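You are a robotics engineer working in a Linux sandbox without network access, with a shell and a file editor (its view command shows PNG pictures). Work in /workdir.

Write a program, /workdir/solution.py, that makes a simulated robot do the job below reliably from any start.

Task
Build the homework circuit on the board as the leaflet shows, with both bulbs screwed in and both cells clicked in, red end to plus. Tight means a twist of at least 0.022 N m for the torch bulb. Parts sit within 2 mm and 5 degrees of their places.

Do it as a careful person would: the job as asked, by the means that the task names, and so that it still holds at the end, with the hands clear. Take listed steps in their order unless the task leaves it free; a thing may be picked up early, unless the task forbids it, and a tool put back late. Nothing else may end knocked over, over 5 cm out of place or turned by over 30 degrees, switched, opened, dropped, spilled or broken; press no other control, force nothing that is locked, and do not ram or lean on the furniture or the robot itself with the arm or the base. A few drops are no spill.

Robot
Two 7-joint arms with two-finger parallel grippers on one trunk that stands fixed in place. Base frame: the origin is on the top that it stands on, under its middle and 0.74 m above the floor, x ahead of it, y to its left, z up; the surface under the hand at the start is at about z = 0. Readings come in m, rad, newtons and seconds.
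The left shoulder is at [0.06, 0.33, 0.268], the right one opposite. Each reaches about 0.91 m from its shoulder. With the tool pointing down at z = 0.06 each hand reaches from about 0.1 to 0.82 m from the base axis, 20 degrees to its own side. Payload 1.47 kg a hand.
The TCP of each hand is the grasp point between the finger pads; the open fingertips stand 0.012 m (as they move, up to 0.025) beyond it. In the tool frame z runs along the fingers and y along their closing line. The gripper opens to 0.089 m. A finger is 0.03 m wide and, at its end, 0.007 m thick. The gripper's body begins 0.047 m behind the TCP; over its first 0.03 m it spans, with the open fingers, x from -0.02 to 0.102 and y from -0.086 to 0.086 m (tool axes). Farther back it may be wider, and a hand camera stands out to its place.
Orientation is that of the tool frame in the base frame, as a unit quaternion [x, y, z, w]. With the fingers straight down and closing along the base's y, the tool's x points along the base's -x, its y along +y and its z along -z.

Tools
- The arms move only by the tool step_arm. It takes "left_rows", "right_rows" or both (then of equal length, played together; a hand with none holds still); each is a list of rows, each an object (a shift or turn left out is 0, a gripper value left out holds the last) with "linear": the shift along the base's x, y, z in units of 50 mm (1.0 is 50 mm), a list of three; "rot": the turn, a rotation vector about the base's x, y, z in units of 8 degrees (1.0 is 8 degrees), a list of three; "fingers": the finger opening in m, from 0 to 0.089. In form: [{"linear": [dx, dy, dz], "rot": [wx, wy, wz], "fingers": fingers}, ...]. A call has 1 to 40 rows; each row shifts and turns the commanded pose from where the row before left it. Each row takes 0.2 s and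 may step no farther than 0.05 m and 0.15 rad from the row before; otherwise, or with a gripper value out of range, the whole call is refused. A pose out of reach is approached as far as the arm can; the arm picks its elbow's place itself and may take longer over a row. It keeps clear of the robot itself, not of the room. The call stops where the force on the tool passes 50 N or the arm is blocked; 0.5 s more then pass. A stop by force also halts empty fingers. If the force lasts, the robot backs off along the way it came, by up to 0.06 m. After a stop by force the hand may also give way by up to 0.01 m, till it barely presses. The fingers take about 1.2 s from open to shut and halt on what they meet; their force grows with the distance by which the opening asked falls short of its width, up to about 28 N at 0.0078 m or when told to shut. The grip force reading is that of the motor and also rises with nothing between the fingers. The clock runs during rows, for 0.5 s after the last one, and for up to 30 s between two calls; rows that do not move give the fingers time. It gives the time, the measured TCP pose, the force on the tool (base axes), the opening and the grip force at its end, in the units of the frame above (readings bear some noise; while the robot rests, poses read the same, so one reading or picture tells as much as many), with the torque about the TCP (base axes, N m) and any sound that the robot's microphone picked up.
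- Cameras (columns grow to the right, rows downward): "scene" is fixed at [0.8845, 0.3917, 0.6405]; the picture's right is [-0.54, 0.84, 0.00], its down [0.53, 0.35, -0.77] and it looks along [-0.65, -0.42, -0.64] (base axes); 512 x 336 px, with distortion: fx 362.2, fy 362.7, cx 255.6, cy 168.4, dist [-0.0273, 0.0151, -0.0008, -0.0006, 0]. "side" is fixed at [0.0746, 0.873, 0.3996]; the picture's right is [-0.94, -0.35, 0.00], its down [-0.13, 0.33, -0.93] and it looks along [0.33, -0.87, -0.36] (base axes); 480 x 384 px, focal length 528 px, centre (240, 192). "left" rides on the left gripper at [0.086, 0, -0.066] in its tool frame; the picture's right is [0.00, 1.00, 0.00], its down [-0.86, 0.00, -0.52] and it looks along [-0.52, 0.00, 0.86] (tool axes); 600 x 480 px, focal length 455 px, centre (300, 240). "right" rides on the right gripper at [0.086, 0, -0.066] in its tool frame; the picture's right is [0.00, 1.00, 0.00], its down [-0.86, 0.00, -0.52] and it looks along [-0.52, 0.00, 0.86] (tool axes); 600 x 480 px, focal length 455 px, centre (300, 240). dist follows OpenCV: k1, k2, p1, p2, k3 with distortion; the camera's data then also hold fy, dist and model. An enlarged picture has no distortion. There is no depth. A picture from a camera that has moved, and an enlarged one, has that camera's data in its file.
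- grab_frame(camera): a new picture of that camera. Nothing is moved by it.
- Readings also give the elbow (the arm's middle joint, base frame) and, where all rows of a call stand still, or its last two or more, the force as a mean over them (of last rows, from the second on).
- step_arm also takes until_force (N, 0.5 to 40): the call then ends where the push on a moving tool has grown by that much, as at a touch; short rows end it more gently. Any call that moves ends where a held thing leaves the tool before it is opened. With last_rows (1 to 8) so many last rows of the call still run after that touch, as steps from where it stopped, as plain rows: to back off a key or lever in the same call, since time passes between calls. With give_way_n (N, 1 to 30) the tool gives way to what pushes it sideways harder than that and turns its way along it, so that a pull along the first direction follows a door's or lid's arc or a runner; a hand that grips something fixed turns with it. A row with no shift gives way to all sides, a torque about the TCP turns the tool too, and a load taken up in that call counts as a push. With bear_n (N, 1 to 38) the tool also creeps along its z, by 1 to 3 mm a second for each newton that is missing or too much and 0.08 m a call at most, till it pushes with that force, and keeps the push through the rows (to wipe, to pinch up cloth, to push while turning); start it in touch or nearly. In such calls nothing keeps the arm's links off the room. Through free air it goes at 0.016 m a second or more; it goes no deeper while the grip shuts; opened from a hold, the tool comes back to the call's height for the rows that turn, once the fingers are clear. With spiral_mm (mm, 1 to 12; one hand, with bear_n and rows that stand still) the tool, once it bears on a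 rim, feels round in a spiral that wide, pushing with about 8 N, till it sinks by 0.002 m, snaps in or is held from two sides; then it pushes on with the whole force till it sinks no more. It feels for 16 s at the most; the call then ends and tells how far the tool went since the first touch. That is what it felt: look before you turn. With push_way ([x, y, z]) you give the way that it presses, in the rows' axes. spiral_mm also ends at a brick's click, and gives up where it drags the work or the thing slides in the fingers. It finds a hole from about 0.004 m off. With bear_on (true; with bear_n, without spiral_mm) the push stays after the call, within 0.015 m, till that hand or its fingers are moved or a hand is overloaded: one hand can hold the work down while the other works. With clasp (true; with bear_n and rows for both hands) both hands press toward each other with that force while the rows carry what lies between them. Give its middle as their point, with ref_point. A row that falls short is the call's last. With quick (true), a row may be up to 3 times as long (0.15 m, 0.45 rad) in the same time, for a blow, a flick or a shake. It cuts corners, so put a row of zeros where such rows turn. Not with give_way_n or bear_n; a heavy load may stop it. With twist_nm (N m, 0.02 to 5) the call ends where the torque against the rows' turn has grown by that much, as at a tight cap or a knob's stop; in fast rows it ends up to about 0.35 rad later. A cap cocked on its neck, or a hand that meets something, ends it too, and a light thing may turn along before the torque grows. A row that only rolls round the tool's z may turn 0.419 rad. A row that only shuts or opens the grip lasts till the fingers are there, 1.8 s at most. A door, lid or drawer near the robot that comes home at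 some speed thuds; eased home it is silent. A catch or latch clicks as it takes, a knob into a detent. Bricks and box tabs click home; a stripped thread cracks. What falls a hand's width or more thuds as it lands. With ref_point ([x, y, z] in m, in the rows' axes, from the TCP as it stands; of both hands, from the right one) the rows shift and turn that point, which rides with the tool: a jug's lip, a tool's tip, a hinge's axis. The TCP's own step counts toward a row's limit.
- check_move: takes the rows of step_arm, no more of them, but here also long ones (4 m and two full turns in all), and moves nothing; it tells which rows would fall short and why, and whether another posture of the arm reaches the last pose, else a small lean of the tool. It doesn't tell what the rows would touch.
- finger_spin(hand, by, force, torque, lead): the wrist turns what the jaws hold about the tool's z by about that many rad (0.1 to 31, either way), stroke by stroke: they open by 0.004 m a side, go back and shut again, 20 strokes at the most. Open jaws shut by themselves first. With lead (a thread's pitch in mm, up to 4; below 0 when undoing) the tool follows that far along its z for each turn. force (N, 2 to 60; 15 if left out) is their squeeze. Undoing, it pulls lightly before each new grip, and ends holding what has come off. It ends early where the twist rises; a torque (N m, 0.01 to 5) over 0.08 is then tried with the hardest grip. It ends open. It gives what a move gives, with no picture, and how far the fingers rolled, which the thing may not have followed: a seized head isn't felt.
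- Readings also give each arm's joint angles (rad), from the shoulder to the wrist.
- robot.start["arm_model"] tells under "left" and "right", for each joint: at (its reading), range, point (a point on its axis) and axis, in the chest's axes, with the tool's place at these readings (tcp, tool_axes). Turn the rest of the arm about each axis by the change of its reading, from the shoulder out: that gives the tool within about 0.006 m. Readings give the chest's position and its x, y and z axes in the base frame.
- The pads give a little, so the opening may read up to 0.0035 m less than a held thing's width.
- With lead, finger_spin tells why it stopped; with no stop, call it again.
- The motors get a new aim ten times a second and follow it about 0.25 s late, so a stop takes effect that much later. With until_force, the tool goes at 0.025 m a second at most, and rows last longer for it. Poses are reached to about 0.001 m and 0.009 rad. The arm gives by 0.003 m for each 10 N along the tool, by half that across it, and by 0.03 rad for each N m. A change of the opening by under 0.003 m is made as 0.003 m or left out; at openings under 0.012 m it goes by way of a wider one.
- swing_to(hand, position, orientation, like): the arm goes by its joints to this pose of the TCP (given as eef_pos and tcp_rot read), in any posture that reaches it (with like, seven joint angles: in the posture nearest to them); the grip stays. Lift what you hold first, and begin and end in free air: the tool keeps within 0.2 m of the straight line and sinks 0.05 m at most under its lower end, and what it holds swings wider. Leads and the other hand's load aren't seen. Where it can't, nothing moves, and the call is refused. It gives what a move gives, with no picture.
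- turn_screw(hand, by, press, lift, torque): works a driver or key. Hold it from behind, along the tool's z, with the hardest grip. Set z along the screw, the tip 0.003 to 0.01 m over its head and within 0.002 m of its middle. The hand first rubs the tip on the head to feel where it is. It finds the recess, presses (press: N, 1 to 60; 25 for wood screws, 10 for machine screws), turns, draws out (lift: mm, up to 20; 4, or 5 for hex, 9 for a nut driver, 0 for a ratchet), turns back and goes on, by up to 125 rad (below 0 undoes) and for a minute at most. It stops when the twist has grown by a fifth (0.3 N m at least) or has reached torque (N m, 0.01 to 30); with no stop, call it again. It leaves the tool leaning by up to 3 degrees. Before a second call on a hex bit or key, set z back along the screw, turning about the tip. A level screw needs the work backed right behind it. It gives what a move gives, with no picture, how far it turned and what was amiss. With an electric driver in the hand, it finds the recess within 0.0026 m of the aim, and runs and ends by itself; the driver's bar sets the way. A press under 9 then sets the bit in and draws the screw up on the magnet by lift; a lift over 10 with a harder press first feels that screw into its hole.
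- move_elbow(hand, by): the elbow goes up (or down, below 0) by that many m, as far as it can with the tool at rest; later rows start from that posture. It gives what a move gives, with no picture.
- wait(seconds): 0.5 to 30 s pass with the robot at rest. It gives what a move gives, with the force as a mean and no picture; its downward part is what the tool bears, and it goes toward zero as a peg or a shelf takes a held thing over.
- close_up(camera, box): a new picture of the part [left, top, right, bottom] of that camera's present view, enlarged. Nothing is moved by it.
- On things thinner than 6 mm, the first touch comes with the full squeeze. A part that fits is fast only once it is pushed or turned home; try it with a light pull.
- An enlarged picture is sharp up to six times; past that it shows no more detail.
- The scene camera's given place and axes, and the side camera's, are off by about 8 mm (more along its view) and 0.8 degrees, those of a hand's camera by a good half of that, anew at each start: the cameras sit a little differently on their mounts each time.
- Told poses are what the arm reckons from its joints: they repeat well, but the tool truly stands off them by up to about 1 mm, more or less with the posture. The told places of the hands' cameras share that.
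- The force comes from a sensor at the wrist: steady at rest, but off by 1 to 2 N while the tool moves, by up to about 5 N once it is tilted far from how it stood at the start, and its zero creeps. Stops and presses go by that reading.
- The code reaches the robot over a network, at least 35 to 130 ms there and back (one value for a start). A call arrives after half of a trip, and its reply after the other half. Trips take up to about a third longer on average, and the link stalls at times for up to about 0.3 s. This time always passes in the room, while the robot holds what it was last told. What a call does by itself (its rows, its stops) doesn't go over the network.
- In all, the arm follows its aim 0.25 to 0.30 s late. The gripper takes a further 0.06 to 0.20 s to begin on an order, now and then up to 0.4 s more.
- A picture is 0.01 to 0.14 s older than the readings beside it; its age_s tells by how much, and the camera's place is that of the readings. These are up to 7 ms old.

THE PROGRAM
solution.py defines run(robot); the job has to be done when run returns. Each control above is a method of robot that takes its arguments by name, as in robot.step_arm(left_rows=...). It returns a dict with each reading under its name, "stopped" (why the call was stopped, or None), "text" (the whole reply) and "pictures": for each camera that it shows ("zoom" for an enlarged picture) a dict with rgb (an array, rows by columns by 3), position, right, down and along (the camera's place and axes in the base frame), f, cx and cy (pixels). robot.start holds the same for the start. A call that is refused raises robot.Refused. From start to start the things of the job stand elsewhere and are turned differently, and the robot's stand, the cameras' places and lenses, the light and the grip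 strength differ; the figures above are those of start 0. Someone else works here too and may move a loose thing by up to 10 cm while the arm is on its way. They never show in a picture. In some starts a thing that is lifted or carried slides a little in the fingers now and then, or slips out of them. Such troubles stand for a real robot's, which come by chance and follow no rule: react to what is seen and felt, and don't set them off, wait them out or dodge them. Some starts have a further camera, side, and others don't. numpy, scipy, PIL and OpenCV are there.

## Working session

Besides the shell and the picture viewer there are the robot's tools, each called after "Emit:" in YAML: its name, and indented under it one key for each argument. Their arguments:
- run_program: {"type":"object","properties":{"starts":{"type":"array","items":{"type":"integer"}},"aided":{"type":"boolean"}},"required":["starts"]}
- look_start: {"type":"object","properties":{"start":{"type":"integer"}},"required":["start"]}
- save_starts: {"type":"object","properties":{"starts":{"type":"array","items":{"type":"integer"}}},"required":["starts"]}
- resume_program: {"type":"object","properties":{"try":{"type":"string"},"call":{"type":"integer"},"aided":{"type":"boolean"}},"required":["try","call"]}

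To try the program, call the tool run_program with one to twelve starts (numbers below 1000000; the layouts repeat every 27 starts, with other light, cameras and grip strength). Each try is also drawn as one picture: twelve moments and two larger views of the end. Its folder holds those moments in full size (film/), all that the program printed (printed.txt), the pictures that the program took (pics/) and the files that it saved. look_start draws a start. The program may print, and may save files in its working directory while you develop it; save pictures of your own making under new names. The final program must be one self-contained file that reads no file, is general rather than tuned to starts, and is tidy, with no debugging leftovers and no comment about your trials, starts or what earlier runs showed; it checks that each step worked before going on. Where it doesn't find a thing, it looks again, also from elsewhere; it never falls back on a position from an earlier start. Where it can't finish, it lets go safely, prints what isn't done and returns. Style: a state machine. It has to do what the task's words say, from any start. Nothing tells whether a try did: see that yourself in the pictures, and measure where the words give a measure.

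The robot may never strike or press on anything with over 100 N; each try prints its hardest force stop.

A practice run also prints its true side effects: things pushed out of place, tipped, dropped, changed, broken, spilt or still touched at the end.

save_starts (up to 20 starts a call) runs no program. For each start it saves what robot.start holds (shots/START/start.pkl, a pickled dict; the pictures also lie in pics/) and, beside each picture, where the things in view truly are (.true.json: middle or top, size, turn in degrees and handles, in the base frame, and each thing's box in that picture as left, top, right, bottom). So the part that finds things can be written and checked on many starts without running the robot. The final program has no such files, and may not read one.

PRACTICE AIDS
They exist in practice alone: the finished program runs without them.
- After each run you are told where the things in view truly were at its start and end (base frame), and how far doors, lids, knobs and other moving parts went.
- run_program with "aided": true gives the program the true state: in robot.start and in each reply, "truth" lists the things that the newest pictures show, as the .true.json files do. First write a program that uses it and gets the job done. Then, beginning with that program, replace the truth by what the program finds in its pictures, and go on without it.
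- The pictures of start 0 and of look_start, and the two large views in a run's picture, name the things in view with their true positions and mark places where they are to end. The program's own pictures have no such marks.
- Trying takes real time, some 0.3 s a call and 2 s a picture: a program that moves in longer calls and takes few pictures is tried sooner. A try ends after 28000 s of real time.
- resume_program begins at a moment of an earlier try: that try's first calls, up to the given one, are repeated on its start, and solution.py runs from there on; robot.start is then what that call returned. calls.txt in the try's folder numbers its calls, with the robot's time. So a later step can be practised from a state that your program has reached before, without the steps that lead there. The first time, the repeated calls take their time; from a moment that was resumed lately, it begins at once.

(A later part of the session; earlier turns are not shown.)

```bash
cd /workdir && cat src/f_find.py src/g_room.py
```

```text
# ---------------------------------------------------------------------------------------------------------------------
# Finding the parts
# ---------------------------------------------------------------------------------------------------------------------

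# For each colour, the hues in degrees and the saturations at which it begins, is full, stays full and ends.
COLOURS = {
    "red": ((-35, -20, 9, 16), (0.35, 0.55, 1, 2)),
    "wood": ((8, 15, 30, 35), (0.3, 0.42, 0.84, 0.95)),
    "brass": ((22, 28, 40, 44), (0.35, 0.55, 1, 2)),
    "yellow": ((37, 42, 70, 85), (0.25, 0.45, 1, 2)),
    "green": ((70, 95, 160, 180), (0.2, 0.4, 1, 2)),
    "blue": ((185, 200, 245, 270), (0.2, 0.4, 1, 2)),
    "pale": ((-62, -61, 301, 302), (-1, 0, 0.35, 0.58)),
}

# How far a fit may move a part along and about its own axes.
LYING_SPREAD = np.array([0.01, 0.01, 0.01, 0.01, 0.1, 0.3])
TUMBLED_SPREAD = np.array([0.005] * 3 + [0.2] * 3)

# Points (x, y) on a block's long faces: plain ones, and those of its holes and of the fitting on its top.
PLAIN_SPOTS = [(-0.023, 0), (0.023, 0), *itertools.product((-0.011, 0.011), (-0.0055, 0.0055))]
MARK_SPOTS = [(-0.017, 0), (0.017, 0), (-0.004, 0), (0.004, 0)]
FACE_MARKS = {0: (1, 1, 1, 1), 90: (0, 0, 0, 0), 180: (1, 1, 0, 0), 270: (0, 0, 0, 0)}


def likeness(colours, name):
    """How much balanced colours are of the named one, from 0 to 1."""
    hue, saturation, value = cv2.split(cv2.cvtColor(colours, cv2.COLOR_RGB2HSV))
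    hues, saturations = COLOURS[name]
    return (np.interp((hue + 60) % 360 - 60, hues, (0, 1, 1, 0))
            * np.interp(saturation * value / (value + 6), saturations, (0, 1, 1, 0)))


def outline(solid, view, pose):
    """Points on a solid's outline in a view, with the outline's direction there."""
    pixels = view.project(apply(pose, solid.points))
    hull = cv2.convexHull(pixels.astype(np.float32), returnPoints=False)[:, 0]
    ahead = np.roll(hull, -1)
    lengths = np.linalg.norm(pixels[ahead] - pixels[hull], axis=1) + 1e-9
    count = int(np.linalg.norm(solid.box.half) / 0.0005) + 4
    marks = (np.arange(count) + 0.5) / count * lengths.sum()
    side = np.searchsorted(lengths.cumsum(), marks)
    sides = (solid.points[ahead] - solid.points[hull])[side]
    points = solid.points[ahead][side] - sides * ((lengths.cumsum()[side] - marks) / lengths[side])[:, None]
    return points, unit(sides), np.ptp(pixels, axis=0).max()


def fit_part(kind, views, pose, spread, reaches, hiders=()):
    def seek(view, pose, reach):
        found = []
        for solid in SOLIDS[kind]:
            def out_of_colour(profile):
                like = likeness(profile, solid.colour)
                step = np.linalg.norm(slope(profile), axis=-1) * 60 / (profile.max((1, 2))[:, None] + 40)
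                inside, outside = np.roll(like, 4, 1), np.roll(like, -4, 1)
                return step * inside * (1 - (0.7 if solid.colour == "pale" else 0.95) * outside)

            points, tangents, size = outline(solid, view, pose)
            if size > 14 or kind in ROUND or not found:
                others = [other.box.moved(pose) for other in SOLIDS[kind] if other is not solid]
                found.append(seek_edges(view, pose, points, tangents, solid.box.pose[None, :3, 3], reach, out_of_colour,
                                        [*others, *hiders]))
        return Edges(view, *(np.concatenate([getattr(edges, name) for edges in found])
                             for name in ("points", "normals", "lines")), sum(edges.sought for edges in found))

    return settle(seek, views, pose, spread, reaches)


def masks(view, colour):
    """Where a colour shows. What is pale comes in two: bright like a bulb's glass, and grey like its thread."""
    mask = likeness(view.colours(), colour) > 0.5
    if colour != "pale":
        return [mask]
    value = view.rgb.max(-1) * mask
    brightest = np.maximum(cv2.dilate(value, np.ones((25, 25))), 100)
    return [value > 0.75 * brightest, (value > 0.25 * brightest) & (value < 0.75 * brightest)]


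def patches(view, colour, height, known):
    """The level poses of the patches of a colour that have about the size of a part or of a bulb's piece."""
    least, most = (60, 500) if colour == "pale" else (130, 2600)
    for mask in masks(view, colour):
        mask = cv2.morphologyEx((mask & ~silhouettes(view, known, 0.001)).astype(np.uint8), cv2.MORPH_OPEN,
                                np.ones((3, 3)))
        mask = cv2.morphologyEx(mask, cv2.MORPH_CLOSE, np.ones((3, 3)))
        for contour in cv2.findContours(mask, cv2.RETR_LIST, cv2.CHAIN_APPROX_SIMPLE)[0]:
            if cv2.contourArea(contour, oriented=True) > -40:
                continue
            hull = view.on_level(cv2.convexHull(contour)[:, 0], height)[:, :2] * 1000
            moments = cv2.moments(hull.astype(np.float32))
            if least < moments["m00"] < most and np.ptp(hull, axis=0).max() < 1.7 * np.sqrt(most):
                yaw = 0.5 * np.arctan2(2 * moments["mu11"], moments["mu20"] - moments["mu02"])
                yield shift(*np.array([moments["m10"], moments["m01"]]) / moments["m00"] / 1000) @ turn(z=yaw)


def filled(kind, view, pose, hiders=()):
    """How far a part's body shows its colours where it is thought to be, from 0 to 1."""
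    shares, values = [], []
    for solid in SOLIDS[kind][:2 if kind in ROUND else 1]:
        middle = solid.box.pose[:3, 3]
        rim = outline(solid, view, pose)[0]
        points = apply(pose, np.concatenate([middle + share * (rim - middle) for share in (0.45, 0.75)]))
        for box in [*view.fingers(), *hiders, *(other.box.moved(pose) for other in SOLIDS[kind] if other is not solid)]:
            points = points[~box.hides(points, view.eye)]
        colours = view.at(view.project(points)) * view.camera.gains
        if len(colours) > 5:
            shares.append(likeness(colours[None], solid.colour).mean() / (0.85 if kind == "bulb" else 0.65))
            values.append(np.median(colours))
    if kind == "bulb" and len(values) == 2 and abs(pose[2, 0]) < 0.5:
        shares.append(np.interp(values[1] / (values[0] + 1), (0.85, 0.95), (1, 0)))
    return min(1.0, min(shares, default=0))


def sureness(kind, fit, hiders=()):
    """For each view of a fit, how well the part's outline and its colour show there."""
    return fit.shares() * [filled(kind, edges.view, fit.pose, hiders) for edges in fit.edges]


def level_spread(pose, aside=0.01, up=0.0001, tilt=0.001):
    """The spread for a fit that may move and turn a part on the level, but hardly lift or tilt it."""
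    upright = np.arange(3) == abs(pose[2, :3]).argmax()
    return np.append(np.where(upright, up, aside), np.where(upright, 0.3, tilt))


def fit_lying(kind, views, patch, hiders):
    """The fit of a part that lies the right way up at a patch of its first colour in the first view, or None."""
    if kind == "bulb":
        places = [turn(z=way) @ shift(back) for way in np.arange(0, 360, 30) * DEG for back in (0, -0.0145)]
    else:
        places = [turn(z=way) @ shift(0.007) for way in (0, np.pi)] if kind == "cell" else [np.eye(4)]
    guesses = [patch @ place @ LYINGS[kind][0] for place in places]
    shown = np.array([filled(kind, views[0], guess, hiders) for guess in guesses])
    fits = [fit_part(kind, views[:1], guesses[index], level_spread(patch), (0.008, 0.004, 0.0015), hiders)
            for index in (-shown).argsort()[:4] if shown[index] > max(0.3, shown.max() - 0.4)]
    best = max(fits, key=lambda fit: sureness(kind, fit, hiders)[0], default=None)
    if best is None or sureness(kind, best, hiders)[0] < 0.5:
        return None
    return fit_part(kind, views, best.pose, LYING_SPREAD, (0.006, 0.004, 0.002, 0.002), hiders)


def marked(fit, hiders):
    """How well the marks on a block's faces agree with the way up of its fit, from 0 to 1."""
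    agreed = total = 1e-3
    for (roll, marks), edges in itertools.product(FACE_MARKS.items(), fit.edges):
        view, face = edges.view, fit.pose @ turn(x=roll * DEG) @ shift(z=BLOCK_HALF[1 if roll % 180 else 2])
        points = apply(face, np.insert(MARK_SPOTS + PLAIN_SPOTS, 2, 0, axis=1))
        weights = np.full(len(points), max(view.pixels(unit(view.eye - face[:3, 3]) @ face[:3, 2], face) - 250, 0))
        for box in [*view.fingers(), *hiders]:
            weights[box.hides(points, view.eye)] = 0
        colours = view.at(view.project(points))
        if len(colours) == len(points) and weights[4:].astype(bool).sum() > 2:
            plain = np.median(colours[4:][weights[4:] > 0], axis=0)
            contrast = np.linalg.norm(colours[:4] - plain, axis=1) / (np.linalg.norm(plain) + 5)
            agreed += weights[:4] @ (1 - abs(np.interp(contrast, (0.1, 0.4), (0, 1)) - marks))
            total += weights[:4].sum()
    return agreed / total


def fit_rolled(kind, views, pose, hiders):
    """The fit of a part whose length lies about as in this pose, but whose way up is not known."""
    reaches = (0.004, 0.002, 0.001)
    if kind in ROUND:
        return fit_part(kind, views, pose, TUMBLED_SPREAD * (1, 1, 1, 0.01, 1, 1), reaches, hiders)
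    fits = [fit_part(kind, views, pose @ turn(x=roll * DEG), TUMBLED_SPREAD, reaches, hiders) for roll in (0, 30, 60)]
    pose = max(fits, key=lambda fit: fit.share).pose
    fits = [fit_part(kind, views, pose @ turn(x=roll * DEG), TUMBLED_SPREAD, reaches[1:], hiders)
            for roll in FACE_MARKS]
    return max(fits, key=lambda fit: fit.share + 3 * marked(fit, hiders))


def fit_tumbled(kind, views, patch, hiders):
    """The fit of a part that lies anyhow at a patch of its first colour in the first view, or None.

    Guesses at its middle and direction are bred till it lies within its colours in all the views.
    """
    solids, dice = SOLIDS[kind][:2 if kind in ROUND else 1], np.random.default_rng(0)
    cores = [[(x, *(solid.box.half[1:].min() - 0.0015) * np.array([np.cos(a), np.sin(a)]))
              for x in solid.box.pose[0, 3] + np.linspace(-1, 1, 5) * (solid.box.half[0] - 0.0015)
              for a in np.arange(0, 360, 60) * DEG] for solid in solids]
    maps = []
    for view, (solid, core) in itertools.product(views, zip(solids, cores)):
        closing = np.ones((int(view.pixels(0.008, patch)) + 1,) * 2)
        like = cv2.morphologyEx(likeness(view.colours(), solid.colour), cv2.MORPH_CLOSE, closing)
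        like[silhouettes(view, [*view.fingers(), *hiders], 0.001)] = 0.5
        maps.append((view, cv2.blur(like, closing[::2, ::2].shape), core))

    def poses(guesses):
        along = unit(guesses[:, 3:])
        across = unit(np.cross((0, 1e-6, 1), along))
        found = np.tile(np.eye(4), (len(guesses), 1, 1))
        found[:, :3] = np.stack([along, across, np.cross(along, across), guesses[:, :3]], -1)
        return found

    middles = views[0].on_level(views[0].project(patch[:3, 3] + (0, 0, 0.008)), dice.uniform(0.007, 0.04, (600, 1)))
    guesses = np.hstack([middles, unit(dice.normal(size=(600, 3)))])
    for stir in np.geomspace(1, 0.1, 8):
        guesses = guesses + stir * dice.normal(size=guesses.shape) * np.repeat((0.005, 0.25), 3)
        scores = np.mean([ndimage.map_coordinates(like, view.project(apply(poses(guesses), core)).T[::-1], order=0,
                                                  cval=0.5).mean(0) for view, like, core in maps], axis=0)
        guesses = guesses[np.repeat((-scores).argsort()[:40], 15)]
    return fit_rolled(kind, views, poses(guesses[:1])[0], hiders) if scores.max() > 0.6 else None


def seen_part(kind, fit, hiders):
    """How surely the views show a fitted part (0 unless two of them do), and that part."""
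    part, best = Part(kind, fit.pose), np.sort(np.append(sureness(kind, fit, hiders), (0, 0)))[::-1][:3]
    if part.lies_flat():
        part.pose = part.flattened()
    return best[1] * (0.003 < fit.pose[2, 3] < 0.06), best.mean(), part


def find_parts(kind, count, views, known, level, fit_at, least):
    """So many parts of a kind, outside the known boxes, that two views show at least so surely; the surest first."""
    def taken(place, parts):
        return any(box.distance(place) < 0.003 for box in known + [box for part in parts for box in part.boxes()])

    found, certain = [], []
    for view, patch in ((view, patch) for view in views
                        for patch in patches(view, SOLIDS[kind][0].colour, level + 0.008, known)):
        if len(certain) == count:
            break
        middle = patch[:3, 3] + (0, 0, level + 0.008)
        others = [other for other in views if other is not view and other.shows(other.project(middle), 15)]
        hiders = [box for box in known if box.distance(middle) < 0.07]
        fit = not taken(middle, certain) and fit_at(kind, [view, *others], shift(z=level) @ patch, hiders)
        if fit:
            second, mean, part = seen_part(kind, fit, hiders)
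            if second > least and not taken(part.pose[:3, 3], certain):
                found.append((mean, part))
                certain += [part] * int(mean > 0.9)
    parts = []
    for _, part in sorted(found, key=lambda item: -item[0]):
        if not taken(part.pose[:3, 3], parts):
            parts.append(part)
    return parts[:count]


# ---------------------------------------------------------------------------------------------------------------------
# What the arms must keep clear of
# ---------------------------------------------------------------------------------------------------------------------

CLUTTER_TOP = 0.3
UNDER_SHOULDER = 0.18
CELL_SIZE = 0.004
LAYER = 0.006
LAYERS = np.arange(LAYER / 2, CLUTTER_TOP, LAYER)
WOODWORK_TOP = 0.035
BASE_COLUMN = (0.063, 0.27)
BASE_GUARD = (np.array([0.018, 0, 0.057]), np.array([-0.0115, 0, 0.25]), 0.071)
LINK_MARGIN = 0.014
SELF_MARGIN = 0.025
TRUNK_COLUMNS = ((0.065, 0.115), (0.025, 2.0))


def column_distance(points, place, radius, top):
    beside, above = np.linalg.norm(points[..., :2] - place, axis=-1) - radius, points[..., 2] - top
    return np.hypot(np.maximum(beside, 0), np.maximum(above, 0)) + np.minimum(np.maximum(beside, above), 0)


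def capsule_distance(points, start, end, radius):
    share = np.clip((points - start) @ (end - start) / ((end - start) @ (end - start)), 0, 1)
    return np.linalg.norm(points - start - share[..., None] * (end - start), axis=-1) - radius


def woodwork(view):
    """Which pixels show wood, and which of them show a lighter wood than the table's."""
    colours = cv2.GaussianBlur(view.colours(), None, 1.0)
    hue, saturation, value = cv2.split(cv2.cvtColor(colours, cv2.COLOR_RGB2HSV))
    wood = likeness(colours, "wood") > 0.5
    if wood.sum() < 1000:
        return wood, wood
    around = cv2.blur(value * wood, (151, 151)) / (cv2.blur(wood.astype(np.float32), (151, 151)) + 1e-3)
    saturation = saturation * value / (value + 6)
    richer, brighter = saturation - np.median(saturation[wood]), value / np.median(value[wood])
    wood &= (richer > -0.17) & ((richer < 0.06) | (brighter < 1.35))
    wood |= ndimage.binary_opening((abs(hue - 32) < 8) & (abs(richer + 0.08) < 0.09) & (brighter > 1.6), iterations=2)
    return wood, wood & (brighter > 1.25) & (value > 1.15 * around)


class Room:
    """The things on the table: the board and the parts as boxes, all else as heights on a grid.

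    Only one arm is busy at a time; the other one keeps to its resting place.
    """

    def __init__(self):
        self.arms, self.parts, self.busy = [], [], None
        self.board = self.origin = self.places = self.heights = self.to_wood = self.field = None
        self.free = self.blocked = self.lighter = None

    def expect(self, board):
        """Takes the table around the board to be full of things, except under the arms' shoulders."""
        self.board = board
        self.origin = np.array([-0.2, board[1, 3] - 0.8])
        self.places = self.origin + np.moveaxis(np.mgrid[:275, :400], 0, -1) * CELL_SIZE
        self.heights = np.full(self.places.shape[:2], CLUTTER_TOP)
        self.to_wood, self.lighter = np.ones(self.heights.shape), np.zeros(self.heights.shape)
        self.free, self.blocked = np.zeros((2, len(LAYERS), *self.heights.shape), np.int16)
        near_board = abs(self.places[..., 1] - board[1, 3]) < 0.6
        for arm in self.arms:
            offset = self.places - arm.chain.shoulder[:2]
            under = (np.linalg.norm(offset, axis=-1) < 0.2) & (near_board | (offset[..., 0] < 0.1))
            self.heights[under] = UNDER_SHOULDER
        self.measure()

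    def columns(self):
        return ([(arm.chain.shoulder[:2], *BASE_COLUMN) for arm in self.arms]
                + [(np.zeros(2), *size) for size in TRUNK_COLUMNS])

    def board_boxes(self):
        plate = Box.between((*-BOARD_HALF, -BOARD_TOP), (*BOARD_HALF, 0))
        return [box.moved(self.board) for box in (plate, *CRADLE_BOXES)]

    def on_board(self, part):
        return part.raised and (abs((inverse(self.board) @ part.pose)[:2, 3]) < BOARD_HALF + 0.01).all()

    def carve(self, views):
        """Lowers the heights wherever a view looks through to the bare table, the board or a part."""
        grid = (self.origin, CELL_SIZE, self.heights.shape)
        known = self.board_boxes() + [box for part in self.parts for box in part.boxes()]
        for view in views:
            hidden = silhouettes(view, view.fingers(), 0.003)
            wood, lighter = woodwork(view)
            bare = cv2.erode((wood | silhouettes(view, known, 0.005)).astype(np.uint8), np.ones((5, 5))) * ~hidden
            verdict = np.dstack([bare, (bare == 0) & ~hidden]).astype(np.uint8) * 255
            for free, blocked, level in zip(self.free, self.blocked, LAYERS):
                flat = view.plan(verdict, *grid, level) > 128
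                free += flat[..., 0]
                blocked += flat[..., 1]
            self.lighter += view.plan(((2 * lighter - wood) * ~hidden).astype(np.float32), *grid, 0.008)
        standing = np.logical_and.accumulate(self.free == 0)
        solid = standing | ((self.free == 0) & (self.blocked >= 3) & ndimage.maximum_filter(standing, (5, 13, 13)))
        heights = (solid * (LAYERS + LAYER / 2)[:, None, None].astype(np.float32)).max(0)
        for place, radius, _ in self.columns():
            heights[np.linalg.norm(self.places - place, axis=-1) < max(radius + 0.025, 0.05)] = 0
        self.heights = np.minimum(self.heights, heights)
        wooden = ndimage.binary_closing((self.lighter > 0) | (self.heights > 0.03), iterations=3)
        wooden = ndimage.binary_opening(ndimage.binary_fill_holes(wooden), iterations=3)
        self.to_wood = ndimage.distance_transform_edt(~wooden) * CELL_SIZE
        self.measure()

    def measure(self):
        """Tabulates the distance from the heights."""
        levels = np.arange(0, CLUTTER_TOP + 0.1, LAYER)
        squares = np.full((len(levels), *self.heights.shape), 1.0, np.float32)
        for index, level in enumerate(levels[levels < self.heights.max()]):
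            beside = cv2.distanceTransform((self.heights <= level + 1e-4).astype(np.uint8), cv2.DIST_L2, 5)
            beside = (np.clip(beside, 0.5, 100) - 0.5) * CELL_SIZE
            above = np.maximum(levels[index:] - level - LAYER, 0).astype(np.float32)
            np.minimum(squares[index:], beside ** 2 + above[:, None, None] ** 2, out=squares[index:])
        self.field = np.sqrt(squares)

    def cells(self, points):
        return np.moveaxis((points[..., :2] - self.origin) / CELL_SIZE, -1, 0)

    def wood_distance(self, points):
        """How far points are, seen from above, from the low wooden things that the heights leave out."""
        return ndimage.map_coordinates(self.to_wood, self.cells(points), order=1, mode="nearest")

    def clearance(self, centres, radii, ignore=()):
        """How far each ball keeps from the table and from the things on it."""
        levels = centres[..., 2]
        room = ndimage.map_coordinates(self.field, [levels / LAYER, *self.cells(centres)], order=1, mode="nearest")
        room = np.minimum(room, levels)
        low = levels - radii < 0.09
        points = centres[low]
        if len(points):
            near = np.hypot(self.wood_distance(points), np.maximum(points[:, 2] - WOODWORK_TOP, 0))
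            near[np.broadcast_to(radii, low.shape)[low] < 0.015] = 1.0
            span = Box.between(points.min(0), points.max(0))
            parts = [part for part in self.parts if part not in ignore and span.distance(part.pose[:3, 3]) < 0.1]
            for box in self.board_boxes() + [box for part in parts for box in part.boxes()]:
                near = np.minimum(near, box.distance(points))
            on_board = apply(inverse(self.board), points)
            among = on_board[:, 2] < 0.025
            near[among] = np.minimum(near[among], column_distance(on_board[among, None], PINS, *PIN_SIZE).min(1))
            room[low] = np.minimum(room[low], near)
        return room - radii

    def fixed_clearance(self, centres, radii):
        """How far each ball keeps from the arms' bases and from the trunk."""
        return np.min([column_distance(centres, *column) for column in self.columns()], axis=0) - radii

    def guard_clearance(self, tools, gap):
        """By how much the robot's own guard lets the hand take these poses."""
        balls = guard_balls(gap)
        return np.min([capsule_distance(apply(tools, balls[:, :3]) - arm.chain.shoulder * (1, 1, 0), *BASE_GUARD)
                       - balls[:, 3] for arm in self.arms], axis=(0, -1))

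    def arm_clearance(self, arm, postures, gap, ignore):
        centres, radii = arm.chain.balls(postures, np.vstack([hand_balls(gap), arm.load]))
        fixed = self.fixed_clearance(centres, radii + LINK_MARGIN * (radii > 0.04))[:, UPPER_ARM.stop:]
        room = np.min([self.clearance(centres, radii, ignore).min(1), fixed.min(1),
                       self.guard_clearance(arm.chain.tool_pose(postures), gap)], axis=0)
        pairs = [(centres[:, LOWER_ARM], radii[LOWER_ARM], centres[:, UPPER_ARM], radii[UPPER_ARM])]
        pairs += [(centres, radii, *other.chain.balls(other.rest[None], hand_balls(other.gap)[::3]))
                  for other in self.arms if other is not arm]
        for a, a_radii, b, b_radii in pairs:
            squares = (a * a).sum(-1)[..., None] + (b * b).sum(-1)[:, None] - 2 * a @ np.swapaxes(b, 1, 2)
            room = np.minimum(room, (np.sqrt(np.maximum(squares, 0)) - a_radii[:, None] - b_radii).min((1, 2))
                              - SELF_MARGIN)
        return room
```

```bash
cd /workdir && cat src/h_arm.py src/i_shove.py
```

```text
# ---------------------------------------------------------------------------------------------------------------------
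# Moving an arm
# ---------------------------------------------------------------------------------------------------------------------

ROW_SHIFT = 0.05
ROW_TURN = 8 * DEG
JOINT_EFFORT = np.array([1.0, 1.0, 0.8, 0.8, 0.5, 0.5, 0.3])
ROUTE_ROOM = 0.02
AMONG_PARTS = 0.08
NO_LOAD = np.zeros((0, 4))


class Trouble(Exception):
    """A step did not work."""


class NoRoute(Trouble):
    """An arm cannot be sent where it is wanted."""


class Arm:
    def __init__(self, robot, hand, room):
        self.robot, self.hand, self.room = robot, hand, room
        self.camera, self.reply, self.load = Camera(), robot.start, NO_LOAD
        self.chain = self.aim = None
        self.allow_for_drift()
        self.rest = self.posture
        self.dice = np.random.default_rng(0)
        room.arms.append(self)

    def allow_for_drift(self):
        self.chain = Chain(self.robot.start, self.hand, self.camera.drift)
        self.aim = self.tool

    def reading(self, name):
        return np.array(self.reply[f"{self.hand}_{name}"])

    @property
    def tool(self):
        told = frame(self.reading("eef_pos"), Rotation.from_quat(self.reading("tcp_rot")).as_matrix())
        return self.camera.drift @ told

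    @property
    def posture(self):
        return self.reading("joint angles")

    @property
    def gap(self):
        return float(self.reading("finger_gap"))

    def call(self, control, **arguments):
        try:
            self.reply = getattr(self.robot, control)(**arguments)
        except self.robot.Refused as refusal:
            raise NoRoute(f"{control} was refused: {refusal}") from refusal
        return self.reply["stopped"]

    def step(self, rows, **options):
        return self.call("step_arm", **{f"{self.hand}_rows": rows}, **options)

    def rows(self, tools):
        return [{"linear": list((b - a)[:3, 3] / ROW_SHIFT), "rot": list(rotation_vector(b @ inverse(a)) / ROW_TURN)}
                for a, b in zip([self.aim, *tools], tools)]

    def follow(self, tools, **options):
        """Moves the tool through these poses, and tells whether it got to the last."""
        stopped = self.step(self.rows(tools) + [{}], **options)
        arrived = not stopped and close_to(self.tool, tools[-1], 0.004, 3 * DEG)
        self.aim = tools[-1] if arrived else self.tool
        return arrived

    def line(self, goal, stride=0.015, **options):
        way, spin = (goal - self.aim)[:3, 3], rotation_vector(goal @ inverse(self.aim))
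        count = int(np.clip(np.ceil(max(np.linalg.norm(way) / stride, np.linalg.norm(spin) / 0.1)), 1, 36))
        shares = np.linspace(0, 1, count + 1)[1:]
        tools = [shift(*share * way) @ self.aim @ turn(*share * spin @ self.aim[:3, :3]) for share in shares]
        return self.follow(tools, **options)

    def back_off(self, way):
        return self.line(shift(*way) @ self.aim, stride=0.01)

    def lift(self, height):
        return self.back_off((0, 0, height))

    def rise(self):
        """Goes straight up if the fingers are down among the parts."""
        if self.tool[2, 3] < AMONG_PARTS:
            self.lift(AMONG_PARTS + 0.005 - self.tool[2, 3])

    def lower(self, goal, force, stride=0.004):
        """Moves gently toward the goal till it is there or the push has grown by this force."""
        return self.line(goal, stride, until_force=force)

    def set_fingers(self, gap):
        self.step([{"fingers": float(gap)}])
        self.step([{}] * 2)

    def look(self):
        """A view taken once the arm has come to rest."""
        for _ in range(6):
            before = self.posture
            self.call("wait", seconds=0.5)
            if abs(self.posture - before).max() < 0.01:
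                break
        view = View(self.robot.grab_frame(camera=self.hand)["pictures"][self.hand], self.camera, self.gap)
        self.camera.note_mount(inverse(self.tool) @ self.camera.drift @ view.told)
        return view

    def clearance(self, postures, gap=None, ignore=()):
        """By how much the arm and its load keep clear of everything in each posture."""
        return self.room.arm_clearance(self, postures, self.gap if gap is None else gap, ignore)

    def effort(self, postures):
        """How far postures are from the present one."""
        return np.linalg.norm((postures - self.posture) * JOINT_EFFORT, axis=-1)

    def best_posture(self, tool, gap=None, room=0.0, ignore=()):
        """The easiest clear posture for a tool pose and its cost, or None."""
        postures = self.chain.postures(tool)
        costs = self.chain.strain(postures) + 0.15 * self.effort(postures)
        order = costs.argsort()[:40:2]
        clear = order[self.clearance(postures[order], gap, ignore) >= room] if len(order) else order
        return (postures[clear[0]], costs[clear[0]]) if len(clear) else None

    def waypoints(self, start, goal):
        """Postures by way of which the arm may go: its ends lifted, and others strewn between them."""
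        lifts = np.array([shift(z=0.04 * step) for step in range(1, 9)])
        ends = np.vstack([start, goal] + [self.chain.along(posture, lifts @ self.chain.tool_pose(posture))[1:]
                                          for posture in (start, goal)])
        a, b = ends[self.dice.integers(len(ends), size=(2, 160))]
        strewn = a + (b - a) * self.dice.random((160, 1)) + self.dice.normal(size=(160, 7)) * np.geomspace(
            0.1, 0.7, 160)[:, None]
        strewn = np.clip(strewn, self.chain.low + 0.15, self.chain.high - 0.15)
        return np.vstack([ends, strewn[self.clearance(strewn) >= ROUTE_ROOM]])

    def route(self, goal):
        """Postures joined by clear straight stretches that lead to the goal posture, the lower the better."""
        nodes = np.array([self.posture, goal])
        ends = self.chain.tool_pose(nodes)[:, :3, 3]
        slack = np.minimum(self.clearance(nodes), 0) - 0.001

        def is_clear(a, b):
            postures = np.linspace(a, b, 3 + int(np.linalg.norm((b - a) * JOINT_EFFORT) / 0.025))
            away = np.linalg.norm(self.chain.tool_pose(postures)[:, None, :3, 3] - ends, axis=-1)
            return (self.clearance(postures) >= np.minimum((slack + 0.15 * away).min(1), ROUTE_ROOM)).all()

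        if is_clear(*nodes):
            return nodes
        nodes = self.waypoints(*nodes)
        tools = self.chain.tool_pose(nodes)
        toll = 0.1 + 2 * tools[:, 2, 3] * (len(self.load) > 0) + 0.5 * (1 + tools[:, 2, 2])
        costs = np.linalg.norm((nodes[:, None] - nodes) * JOINT_EFFORT, axis=-1) + toll[:, None] + toll
        checked = {}
        for _ in range(600):
            before = dijkstra(costs, indices=0, return_predecessors=True)[1]
            if before[1] < 0:
                break
            path = [1]
            while path[0] != 0:
                path.insert(0, before[path[0]])
            for leg in zip(path, path[1:]):
                checked[leg] = checked.get(leg) or is_clear(*nodes[list(leg)])
                if not checked[leg]:
                    costs[leg] = costs[leg[::-1]] = np.inf
                    break
            else:
                return nodes[path]
        raise NoRoute("there is no clear way for the arm")

    def hop(self, posture):
        """Goes to a posture close by, by the joints or else by rows, and tells whether the arm has taken it."""
        tool = self.chain.tool_pose(posture)
        told = inverse(self.camera.drift) @ tool
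        try:
            stopped = self.call("swing_to", hand=self.hand, position=list(told[:3, 3]), like=list(posture),
                                orientation=list(Rotation.from_matrix(told[:3, :3]).as_quat()))
            self.aim = self.tool if stopped else tool
        except NoRoute:
            tools = self.chain.tool_pose(np.linspace(self.posture, posture, 31)[1:])
            if "every row is in reach" not in self.robot.check_move(**{f"{self.hand}_rows": self.rows(tools)})["text"]:
                raise
            stopped = not self.follow(tools)
        if stopped:
            raise Trouble(f"the {self.hand} arm did not get to where it was sent: {self.reply['stopped']}")
        return abs(self.posture - posture).max() < 0.2

    def travel(self, goal):
        """Goes to a posture in hops so short that the arm keeps to a checked route."""
        for _ in range(8):
            nodes = self.route(goal)
            if self.room.busy not in (None, self):
                self.room.busy.park()
            self.room.busy = self
            hops = [posture for a, b in zip(nodes, nodes[1:])
                    for posture in np.linspace(a, b, 2 + int(np.linalg.norm((b - a) * JOINT_EFFORT) / 0.7))[1:]]
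            if all(map(self.hop, hops)) or close_to(self.aim, self.chain.tool_pose(goal), 0.001, DEG):
                return
        raise NoRoute(f"the {self.hand} arm does not keep to its route")

    def go_to_best(self, choices, room=ROUTE_ROOM):
        """Goes to the best that it can reach of these (tool pose, penalty), and tells whether there was one."""
        ranked = []
        for tool, penalty in choices:
            if len(ranked) < 3 or penalty < ranked[2][0]:
                found = self.best_posture(tool, room=room)
                ranked += [(found[1] + penalty, found[0])] if found else []
                ranked.sort(key=lambda item: item[0])
        for _, posture in ranked[:3]:
            try:
                self.travel(posture)
                return True
            except NoRoute:
                continue
        return False

    def find_rest(self):
        """Goes up, and out to the arm's own side as far as there is room, and makes that its resting place."""
        side, stand = np.sign(self.chain.shoulder[1]), shift(*self.chain.shoulder[:2])
        ahead = shift(0.38, 0, 0.4) @ turn(z=np.pi) @ TOOL_DOWN
        choices = [(stand @ turn(z=side * out * DEG) @ ahead, (80 - out) / 100) for out in range(80, -21, -20)]
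        if not self.go_to_best(choices):
            raise Trouble(f"the {self.hand} arm finds no way to a resting place")
        self.rest, self.room.busy = self.posture, None

    def park(self):
        if self.room.busy is self:
            self.travel(self.rest)
            self.rest, self.room.busy = self.posture, None

    def aim_camera(self, eyes, target, rolls=np.arange(0, 360, 30) * DEG):
        """Takes the camera to the best of these (place, penalty) from which it can look at the target."""
        choices = []
        for (eye, penalty), roll in itertools.product(eyes, rolls):
            along = unit(target - eye)
            right = unit(np.cross(along, (np.cos(roll), np.sin(roll), 0)))
            tool = frame(eye, np.stack([right, np.cross(along, right), along], 1)) @ inverse(CAMERA_MOUNT)
            choices.append((tool, penalty + 1 + tool[2, 2]))
        return self.go_to_best(sorted(choices, key=lambda choice: choice[1]))


# ---------------------------------------------------------------------------------------------------------------------
# Shoving a part that the fingers cannot get round
# ---------------------------------------------------------------------------------------------------------------------

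ALL_ROUND = np.arange(0, 360, 15) * DEG
STROKES = np.arange(0, 0.065, 0.004)
LONGEST_DRAG = 0.02

# Rings (radius, height) round a part that its gripping needs free: for the fingers and for the hand's body.
HAND_RINGS = ((0.012, 0), (0.018, 0), (0.024, 0), (0.06, 0.09))


@dataclass
class Shove:
    """A level stroke of the shut fingertips that pushes a part from behind, or presses on its top and drags it."""
    arm: Arm
    part: Part
    start: Stance
    stroke: np.ndarray
    presses: bool


def free_strokes(room, part, longest):
    """The level ways along which a part can slide to where it is less hemmed in, the best first."""
    def clearance(centres, radii):
        wood = room.wood_distance(centres) + (centres[..., 2] > WOODWORK_TOP)
        return np.minimum(room.clearance(centres, radii, (part,)), wood - radii)

    lengths, balls = STROKES[STROKES <= longest], covering_balls(part.kind, part.pose)
    ways = np.array([[beside(np.zeros(3), bearing, length, 0) for length in lengths] for bearing in ALL_ROUND])
    left = clearance(balls[:, :3] + ways[:, :, None], balls[:, 3])
    passes = np.logical_and.accumulate((left > np.minimum(left[:, :1], 0) - 0.002).all(-1), axis=1)
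    foot = np.append(part.pose[:2, 3], part.body()[:, 2].min() + 0.006)
    rings = np.array([beside(foot, bearing, *ring) for bearing in ALL_ROUND for ring in HAND_RINGS])
    hemmed = np.interp(clearance(rings + ways[:, :, None], 0.0), (0, 0.004), (1, 0)).mean(-1)
    gains = (hemmed[:, :1] - hemmed - 0.5 * lengths) * passes
    best = sorted(zip(gains, ways), key=lambda item: -item[0].max())
    return [way[gain.argmax()] for gain, way in best if gain.max() > max(0.02, 0.4 * gains.max())]


def pushing_tools(part, way):
    """Poses of the shut hand behind a part, for pushing it along a level direction."""
    body, side = part.body(), np.cross(way, (0, 0, 1))
    behind = part.pose[:3, 3] + way * (((body - part.pose[:3, 3]) @ way).min() - 0.009)
    for height, lean, aside, flip in itertools.product((body[:, 2].min() + 0.003, body[:, 2].max() - 0.004),
                                                       (0, 12, -12, 24, -24, 36, -36), (0, 0.004, -0.004), (0, np.pi)):
        place = np.append((behind + aside * side)[:2], height)
        yield fingertips_at(place, 0.0, np.arctan2(side[1], side[0]) + flip, lean * DEG)


def dragging_tools(part, way):
    """Poses of the shut hand on a part's top; first those that leave a round part room to roll under it."""
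    body = part.body()
    top = body[body[:, 2] > body[:, 2].max() - 0.0005].mean(0)
    tools = [fingertips_at(top, 0.0, yaw) @ shift(x, y)
             for yaw in ALL_ROUND for x in (0, 0.005, -0.005, 0.009, -0.009) for y in (0, 0.003, -0.003)]
    return sorted(tools, key=lambda tool: np.linalg.norm((tool[:3, 3] - top + 0.003 * way)[:2]))


def find_shove(planner, part):
    """A shove that gives the fingers more room at a part, or None. A switch is not dragged, for its button."""
    def is_clear(tool):
        tips = finger_ends(tool, 0.0)
        return (planner.room.wood_distance(tips[tips[:, 2] < 0.022]) > 0.004).all() and (
            planner.hand_cost(tool, 0.0, (part,)) is not None)

    for presses in (False, True)[:1 if part.kind == "switch" else 2]:
        for stroke in free_strokes(planner.room, part, LONGEST_DRAG if presses else STROKES[-1]):
            tools = (dragging_tools if presses else pushing_tools)(part, unit(stroke))
            for tool in tools:
                path = [shift(*share * stroke) @ tool for share in np.linspace(0, 1, 7)]
                if planner.failed(tool) or not all(map(is_clear, path)):
                    continue
                starts = [(arm, planner.stance(arm, tool, 0.0, (part,), may_slant=True)) for arm in planner.room.arms]
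                for arm, start in sorted((item for item in starts if item[1]), key=lambda item: item[1].cost):
                    return Shove(arm, part, start, stroke, presses)
    return None
```

```bash
cd /workdir && cat src/i_plan.py
```

```text
# ---------------------------------------------------------------------------------------------------------------------
# Choosing how to move a part
# ---------------------------------------------------------------------------------------------------------------------

HOVER = 0.055
FINGER_ROOM = 0.0045
EASY = 4.0
TIGHT = 0.0008
SQUARE_YAWS = (0, 90, 180, 270)
TOPPLE = 25 * DEG
STEEPEST = 67 * DEG


@dataclass(frozen=True)
class Grip:
    """A way to take a lying part: the hand's yaw against it and its lean, in degrees, and how far it is off the middle.

    At a yaw of 0 or 180 the pads meet the part's sides, at 90 or 270 its ends; other yaws serve in narrow places.
    A shallow grip keeps the fingertips above the rack's pegs or the board's pins.
    """
    yaw: int
    lean: int = 0
    offset: float = 0.0
    shallow: bool = False
    room: float = FINGER_ROOM

    @property
    def askew(self):
        return self.yaw % 90 != 0

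    def footprint(self, part):
        return part.bed @ turn(z=self.yaw * DEG)

    def span(self, part):
        """From where to where the part reaches along the fingers' closing line."""
        across = apply(inverse(self.footprint(part)), part.body())[:, 1]
        return np.array([across.min(), across.max()])

    def width(self, part):
        return np.ptp(self.span(part))

    def least_width(self, part):
        """The part's width once it has settled between the pads."""
        return (Grip(0) if self.askew else self).width(part)

    def opening(self, part):
        return self.width(part) + 2 * self.room

    def tool(self, part):
        """The tool pose that puts the pads on the part, with the fingertips just clear of what it lies on."""
        lean = self.lean * DEG
        depth = 0.0062 if self.lean else 0.0042
        if self.shallow:
            depth = -0.0007 if part.kind in ROUND else -0.0035
        pad_x = -0.0107 * np.clip(self.lean / 35, -1, 1)
        pad_z = fingertip(self.width(part)) - (depth - (0.0155 - abs(pad_x)) * abs(np.sin(lean))) / np.cos(lean)
        return (self.footprint(part) @ shift(self.offset, self.span(part).mean()) @ turn(y=lean) @ TOOL_DOWN
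                @ shift(-pad_x, 0, -pad_z))

    def suits(self, part):
        """Whether the pads reach far enough over the part to hold it, and keep off a switch's button."""
        if part.kind == "switch" and abs(self.footprint(part)[:3, 1] @ part.pose[:3, 2]) > 0.1:
            return False
        if self.shallow:
            return part.kind != "bulb" or self.yaw % 180 == 0
        if self.yaw % 180 == 0 and part.kind != "bulb" and not part.tipped:
            return True
        x, _, z = (inverse(self.tool(part)) @ part.pose)[:3, 3]
        return min(0.0155 - abs(x), fingertip(self.width(part)) - z) > (0.002 if part.kind in ROUND else -0.003)

    def cost(self):
        return 0.5 * (self.yaw % 180 != 0) + self.shallow + 60 * abs(self.offset) + 0.025 * abs(self.lean)

    def fits_slot(self, part):
        """Whether a part taken this way can go straight to its place."""
        if self.yaw % 180 or self.shallow or part.tipped or abs(self.offset) > 0.008:
            return False
        return {"bulb": self.lean >= 50, "cell": self.lean == 0}.get(part.kind, True)


def combine(yaws, leans, offsets=(0.0,), **options):
    return [Grip(*choice, **options) for choice in itertools.product(yaws, leans, offsets)]


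def tight_grips(part, yaws):
    """Grips for narrow places."""
    offsets = (0.0, 0.004, -0.004, 0.007, -0.007, 0.011, -0.011)
    found = combine(yaws, (0, 12, -12, 24, -24, 36, -36, 50, -50), offsets, room=0.0028)
    found += combine([yaw for yaw in yaws if yaw % 90 == 0], (0,), offsets, room=0.0028, shallow=True)
    return [grip for grip in found if grip.suits(part)]


def square_grips(part):
    sides, ends, leans = (0, 180), (90, 270), (0, 15, -15, 30, -30)
    if part.kind == "bulb":
        found = combine(sides, leans) + combine(sides, (0,), (0.009, -0.009)) + combine((180,), (55, 50, 60))
    else:
        found = combine(sides, leans, (0.0, 0.006, -0.006, 0.014, -0.014))
    found += combine(ends, leans) + combine(ends, (0,), (0.006, -0.006, 0.011, -0.011))
    if part.raised:
        found += combine(sides, (0,), (0.0, 0.007, -0.007), shallow=True)
    return sorted(found, key=Grip.cost)


def righting_ways(part):
    """The poses on the table from which a tipped part topples the right way up, or from its top onto a side."""
    for lying in LYINGS[part.kind][3:5] if part.lying[2, 2] < -0.5 else LYINGS[part.kind][:1]:
        roll = rotation_vector(lying @ inverse(part.lying))
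        yield resting(part.kind, turn(*(roll - TOPPLE * unit(roll))) @ part.lying)


def can_lay(grip, part, pose):
    """Whether the hand keeps above the table when it brings a part into this pose."""
    tool, balls = pose @ inverse(part.pose) @ grip.tool(part), hand_balls(grip.opening(part))
    return -tool[2, 2] > np.cos(STEEPEST) and (apply(tool, balls[:, :3])[:, 2] - balls[:, 3]).min() > 2 * TIGHT


def fingertips_at(place, gap, yaw, lean=0.0):
    """The tool pose that has the fingers' ends at a place, or their lower edge if they lean."""
    return shift(*place) @ turn(z=yaw) @ turn(y=lean) @ TOOL_DOWN @ shift(0.0155 * np.sign(lean), 0, -fingertip(gap))


@dataclass
class Stance:
    """A clear tool pose, the straight way up from it, and the posture at the top of that way."""
    tool: np.ndarray
    way: np.ndarray
    hover: np.ndarray
    cost: float


@dataclass
class Move:
    """A part's way to its slot, or to a free spot on the table if there is no slot."""
    arm: Arm
    part: Part
    grip: Grip
    pick: Stance
    goal: np.ndarray
    place: Stance
    slot: Slot = None

    @property
    def cost(self):
        return self.pick.cost + self.place.cost + min(self.grip.cost(), 1.0)


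def pick_total(pick):
    _, grip, stance = pick
    return stance.cost + grip.cost()


class Planner:
    def __init__(self, room):
        self.room = room
        self.failures = []

    @contextmanager
    def attempt(self, tool):
        """Counts a tool pose as failed, so that other ones are preferred, unless the block runs to its end."""
        self.failures.append(tool)
        yield
        self.failures.pop()

    def failed(self, tool):
        """What earlier failures at or near a tool pose count against it."""
        return sum(3 * close_to(tool, failure, 0.005, 12 * DEG) + close_to(tool, failure, 0.025, 25 * DEG)
                   for failure in self.failures)

    def hand_cost(self, tool, gap, ignore):
        """What it costs to have the hand at a pose: nothing in the open, and None where it would touch."""
        balls = hand_balls(gap)
        centres, radii = apply(tool, balls[:, :3]), balls[:, 3]
        room = np.minimum(self.room.clearance(centres, radii, ignore), self.room.fixed_clearance(centres, radii))
        body = radii > 0.015
        if min(room.min(), self.room.guard_clearance(tool, gap)) < TIGHT or room[body].min() < 0.004:
            return None
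        return 100 * max(0.025 - room[body].min(), 0) + 400 * max(0.003 - room.min(), 0) + self.failed(tool)

    def pick_cost(self, part, grip):
        """What a grip risks beyond the hand's cost, above all by fingertips that may come down on low woodwork."""
        tips = finger_ends(grip.tool(part), grip.opening(part))
        near = np.interp(self.room.wood_distance(tips), (0, 0.01), (1, 0)) * (tips[:, 2] < 0.022)
        return 2 * grip.askew + (0 if grip.shallow and part.raised else 3 * near.max() + 10 * near.mean())

    def stance(self, arm, tool, gap, ignore, may_slant=False):
        cost = self.hand_cost(tool, gap, ignore)
        found = cost is not None and arm.best_posture(tool, gap, TIGHT, ignore)
        if not found:
            return None
        for slant in (0, 1) if may_slant else (0,):
            way = HOVER * np.append(-slant * tool[:2, 2], 1)
            postures = arm.chain.along(found[0], [shift(*share * way) @ tool for share in (0.25, 0.5, 0.75, 1)])
            if len(postures) == 5 and arm.clearance(postures, gap, ignore).min() >= TIGHT:
                swivel = np.linalg.norm(postures[-1] - postures[0])
                return Stance(tool, way, postures[-1], cost + arm.chain.strain(postures).max() + swivel + 0.3 * slant)
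        return None

    def picks(self, part, grips):
        for grip, arm in itertools.product(grips, self.room.arms):
            stance = self.stance(arm, grip.tool(part), grip.opening(part), (part,), may_slant=True)
            if stance:
                stance.cost += self.pick_cost(part, grip)
                yield arm, grip, stance

    def seats(self, slot):
        """The poses in which a part fills a slot."""
        seat = self.room.board @ slot.pose
        if slot.kind == "bulb":
            return [seat @ turn(x=roll) for roll in np.arange(0, 360, 20) * DEG]
        return [seat] if slot.kind == "cell" else [seat, seat @ turn(z=np.pi)]

    def placing(self, arm, part, hold, gap, slot):
        """The best (seat, stance) for putting a held part into a slot, or None."""
        stances = [(seat, self.stance(arm, shift(z=slot.entry) @ seat @ inverse(hold), gap, (part,)))
                   for seat in self.seats(slot)]
        return min((item for item in stances if item[1]), key=lambda item: item[1].cost, default=None)

    def direct(self, part, slot, placings=None):
        """The best move that takes a part straight to its slot, or None."""
        best, placings = None, {} if placings is None else placings
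        for arm, grip, pick in self.picks(part, [grip for grip in square_grips(part) if grip.fits_slot(part)]):
            if best and best.cost < min(grip.cost(), 1.0) + 0.7:
                break
            if (arm, grip) not in placings:
                hold = inverse(pick.tool) @ part.pose
                placings[arm, grip] = self.placing(arm, part, hold, grip.opening(part), slot)
            if placings[arm, grip]:
                move = Move(arm, part, grip, pick, *placings[arm, grip], slot)
                best = move if best is None or move.cost < best.cost else best
        return best

    def free_spots(self, part):
        """Roomy places on the table, those on the part's way to the board first."""
        middle = self.room.board[:3, 3]
        spots = np.array([(x, middle[1] + y, 0.015)
                          for x in np.arange(0.1, 0.5, 0.02) for y in np.arange(-0.44, 0.45, 0.02)])
        ring = [beside(spots, bearing, 0.03, 0) for bearing in np.arange(0, 360, 30) * DEG]
        room = self.room.clearance(np.stack([spots, *ring], 1), 0.0, (part,)).min(1)
        body = self.room.fixed_clearance(spots + (0, 0, 0.077), 0.0)
        spots = spots[(room > 0.012) & (body > 0.08) & (self.room.wood_distance(spots) > 0.04)]
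        costs = np.linalg.norm(spots - middle, axis=1) + 0.4 * np.linalg.norm(spots - part.pose[:3, 3], axis=1)
        chosen = []
        for spot in spots[costs.argsort()]:
            if all(np.linalg.norm(spot - other) > 0.05 for other in chosen):
                chosen.append(spot)
        return chosen[:16]

    def onward_cost(self, part, slot, placings):
        """What it will cost to take a part from a free spot: to its slot, or to be righted."""
        if part.tipped:
            grips = [grip for grip in combine(SQUARE_YAWS, (0, -24), (-0.007,))
                     if any(can_lay(grip, part, way) for way in righting_ways(part))]
            return min(map(pick_total, self.picks(part, grips)), default=np.inf)
        move = self.direct(part, slot, placings)
        return move.cost if move else np.inf

    def by_way_of_table(self, part, slot, picks, way):
        """The best move that lays a part this way on a free spot, and what it costs with the move after it."""
        best, placings = (None, np.inf), {}
        for spot in self.free_spots(part) if picks else ():
            for yaw in np.arange(0, 360, 30) * DEG:
                laid = Part(part.kind, shift(*spot[:2]) @ turn(z=yaw) @ way)
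                moves = [Move(arm, part, grip, pick, laid.pose, place) for arm, grip, pick in picks
                         for place in [self.stance(arm, laid.pose @ inverse(part.pose) @ pick.tool,
                                                   grip.opening(part), (part,))] if place]
                move = min(moves, key=lambda move: move.cost, default=None)
                if move and move.cost < best[1]:
                    cost = move.cost + self.onward_cost(Part(part.kind, laid.flattened()), slot, placings)
                    best = (move, cost) if cost < best[1] else best
            if best[0] and best[1] < best[0].pick.cost + EASY * (1 + part.tipped):
                break
        return best

    def easiest_picks(self, part, grips):
        """Each arm's best picks with these grips, no two of them turned alike."""
        costs = [self.hand_cost(grip.tool(part), grip.opening(part), (part,)) for grip in grips]
        rated = sorted(((cost + self.pick_cost(part, grip) + grip.cost(), grip)
                        for cost, grip in zip(costs, grips) if cost is not None), key=lambda item: item[0])
        best = {}
        for pick in sorted(itertools.islice(self.picks(part, [grip for _, grip in rated]), 40), key=pick_total):
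            arm, grip, _ = pick
            best.setdefault((arm, grip.yaw, grip.lean), pick)
        return [pick for arm in self.room.arms for pick in [pick for pick in best.values() if pick[0] is arm][:3]]

    def righting(self, part, slot):
        """The best (move, cost) that rolls a tipped part toward the right way up."""
        grips = tight_grips(part, SQUARE_YAWS)
        return min((self.by_way_of_table(
            part, slot, self.easiest_picks(part, [grip for grip in grips if can_lay(grip, part, way)]), way)
            for way in righting_ways(part)), key=lambda item: item[1])

    def relocation(self, part, slot):
        """The best (move, cost) by way of the table. A tipped part is rolled on the way, if there is room for it."""
        if part.tipped:
            rolled = self.righting(part, slot)
            if rolled[0]:
                return rolled
        grips = [] if part.tipped else [grip for grip in square_grips(part) if abs(grip.lean) <= 30]
        picks = self.easiest_picks(part, grips)
        if min(map(pick_total, picks), default=np.inf) > EASY:
            picks += self.easiest_picks(part, tight_grips(part, range(0, 360, 15)))
        return self.by_way_of_table(part, slot, picks, part.laying())

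    def from_above(self, place, gap, yaws, part):
        """The best (arm, stance) that has the fingertips at a place on a part, pointing down, or None."""
        tools = [fingertips_at(place, gap, yaw) for yaw in yaws]
        found = [(arm, self.stance(arm, tool, gap, (part,))) for arm in self.room.arms for tool in tools]
        return min((item for item in found if item[1]), default=None,
                   key=lambda item: item[1].cost + 0.5 * item[0].effort(item[1].hover))

    def plan(self, parts, slot):
        """The next move toward filling a slot with one of these parts, or None."""
        moves = [move for move in (self.direct(part, slot) for part in parts) if move]
        best = min(moves, key=lambda move: move.cost, default=None)
        if best and best.cost < EASY:
            return best
        for part in parts:
            detour, cost = self.relocation(part, slot)
            if detour and (best is None or cost + 1.0 < best.cost):
                return detour
        return best
```

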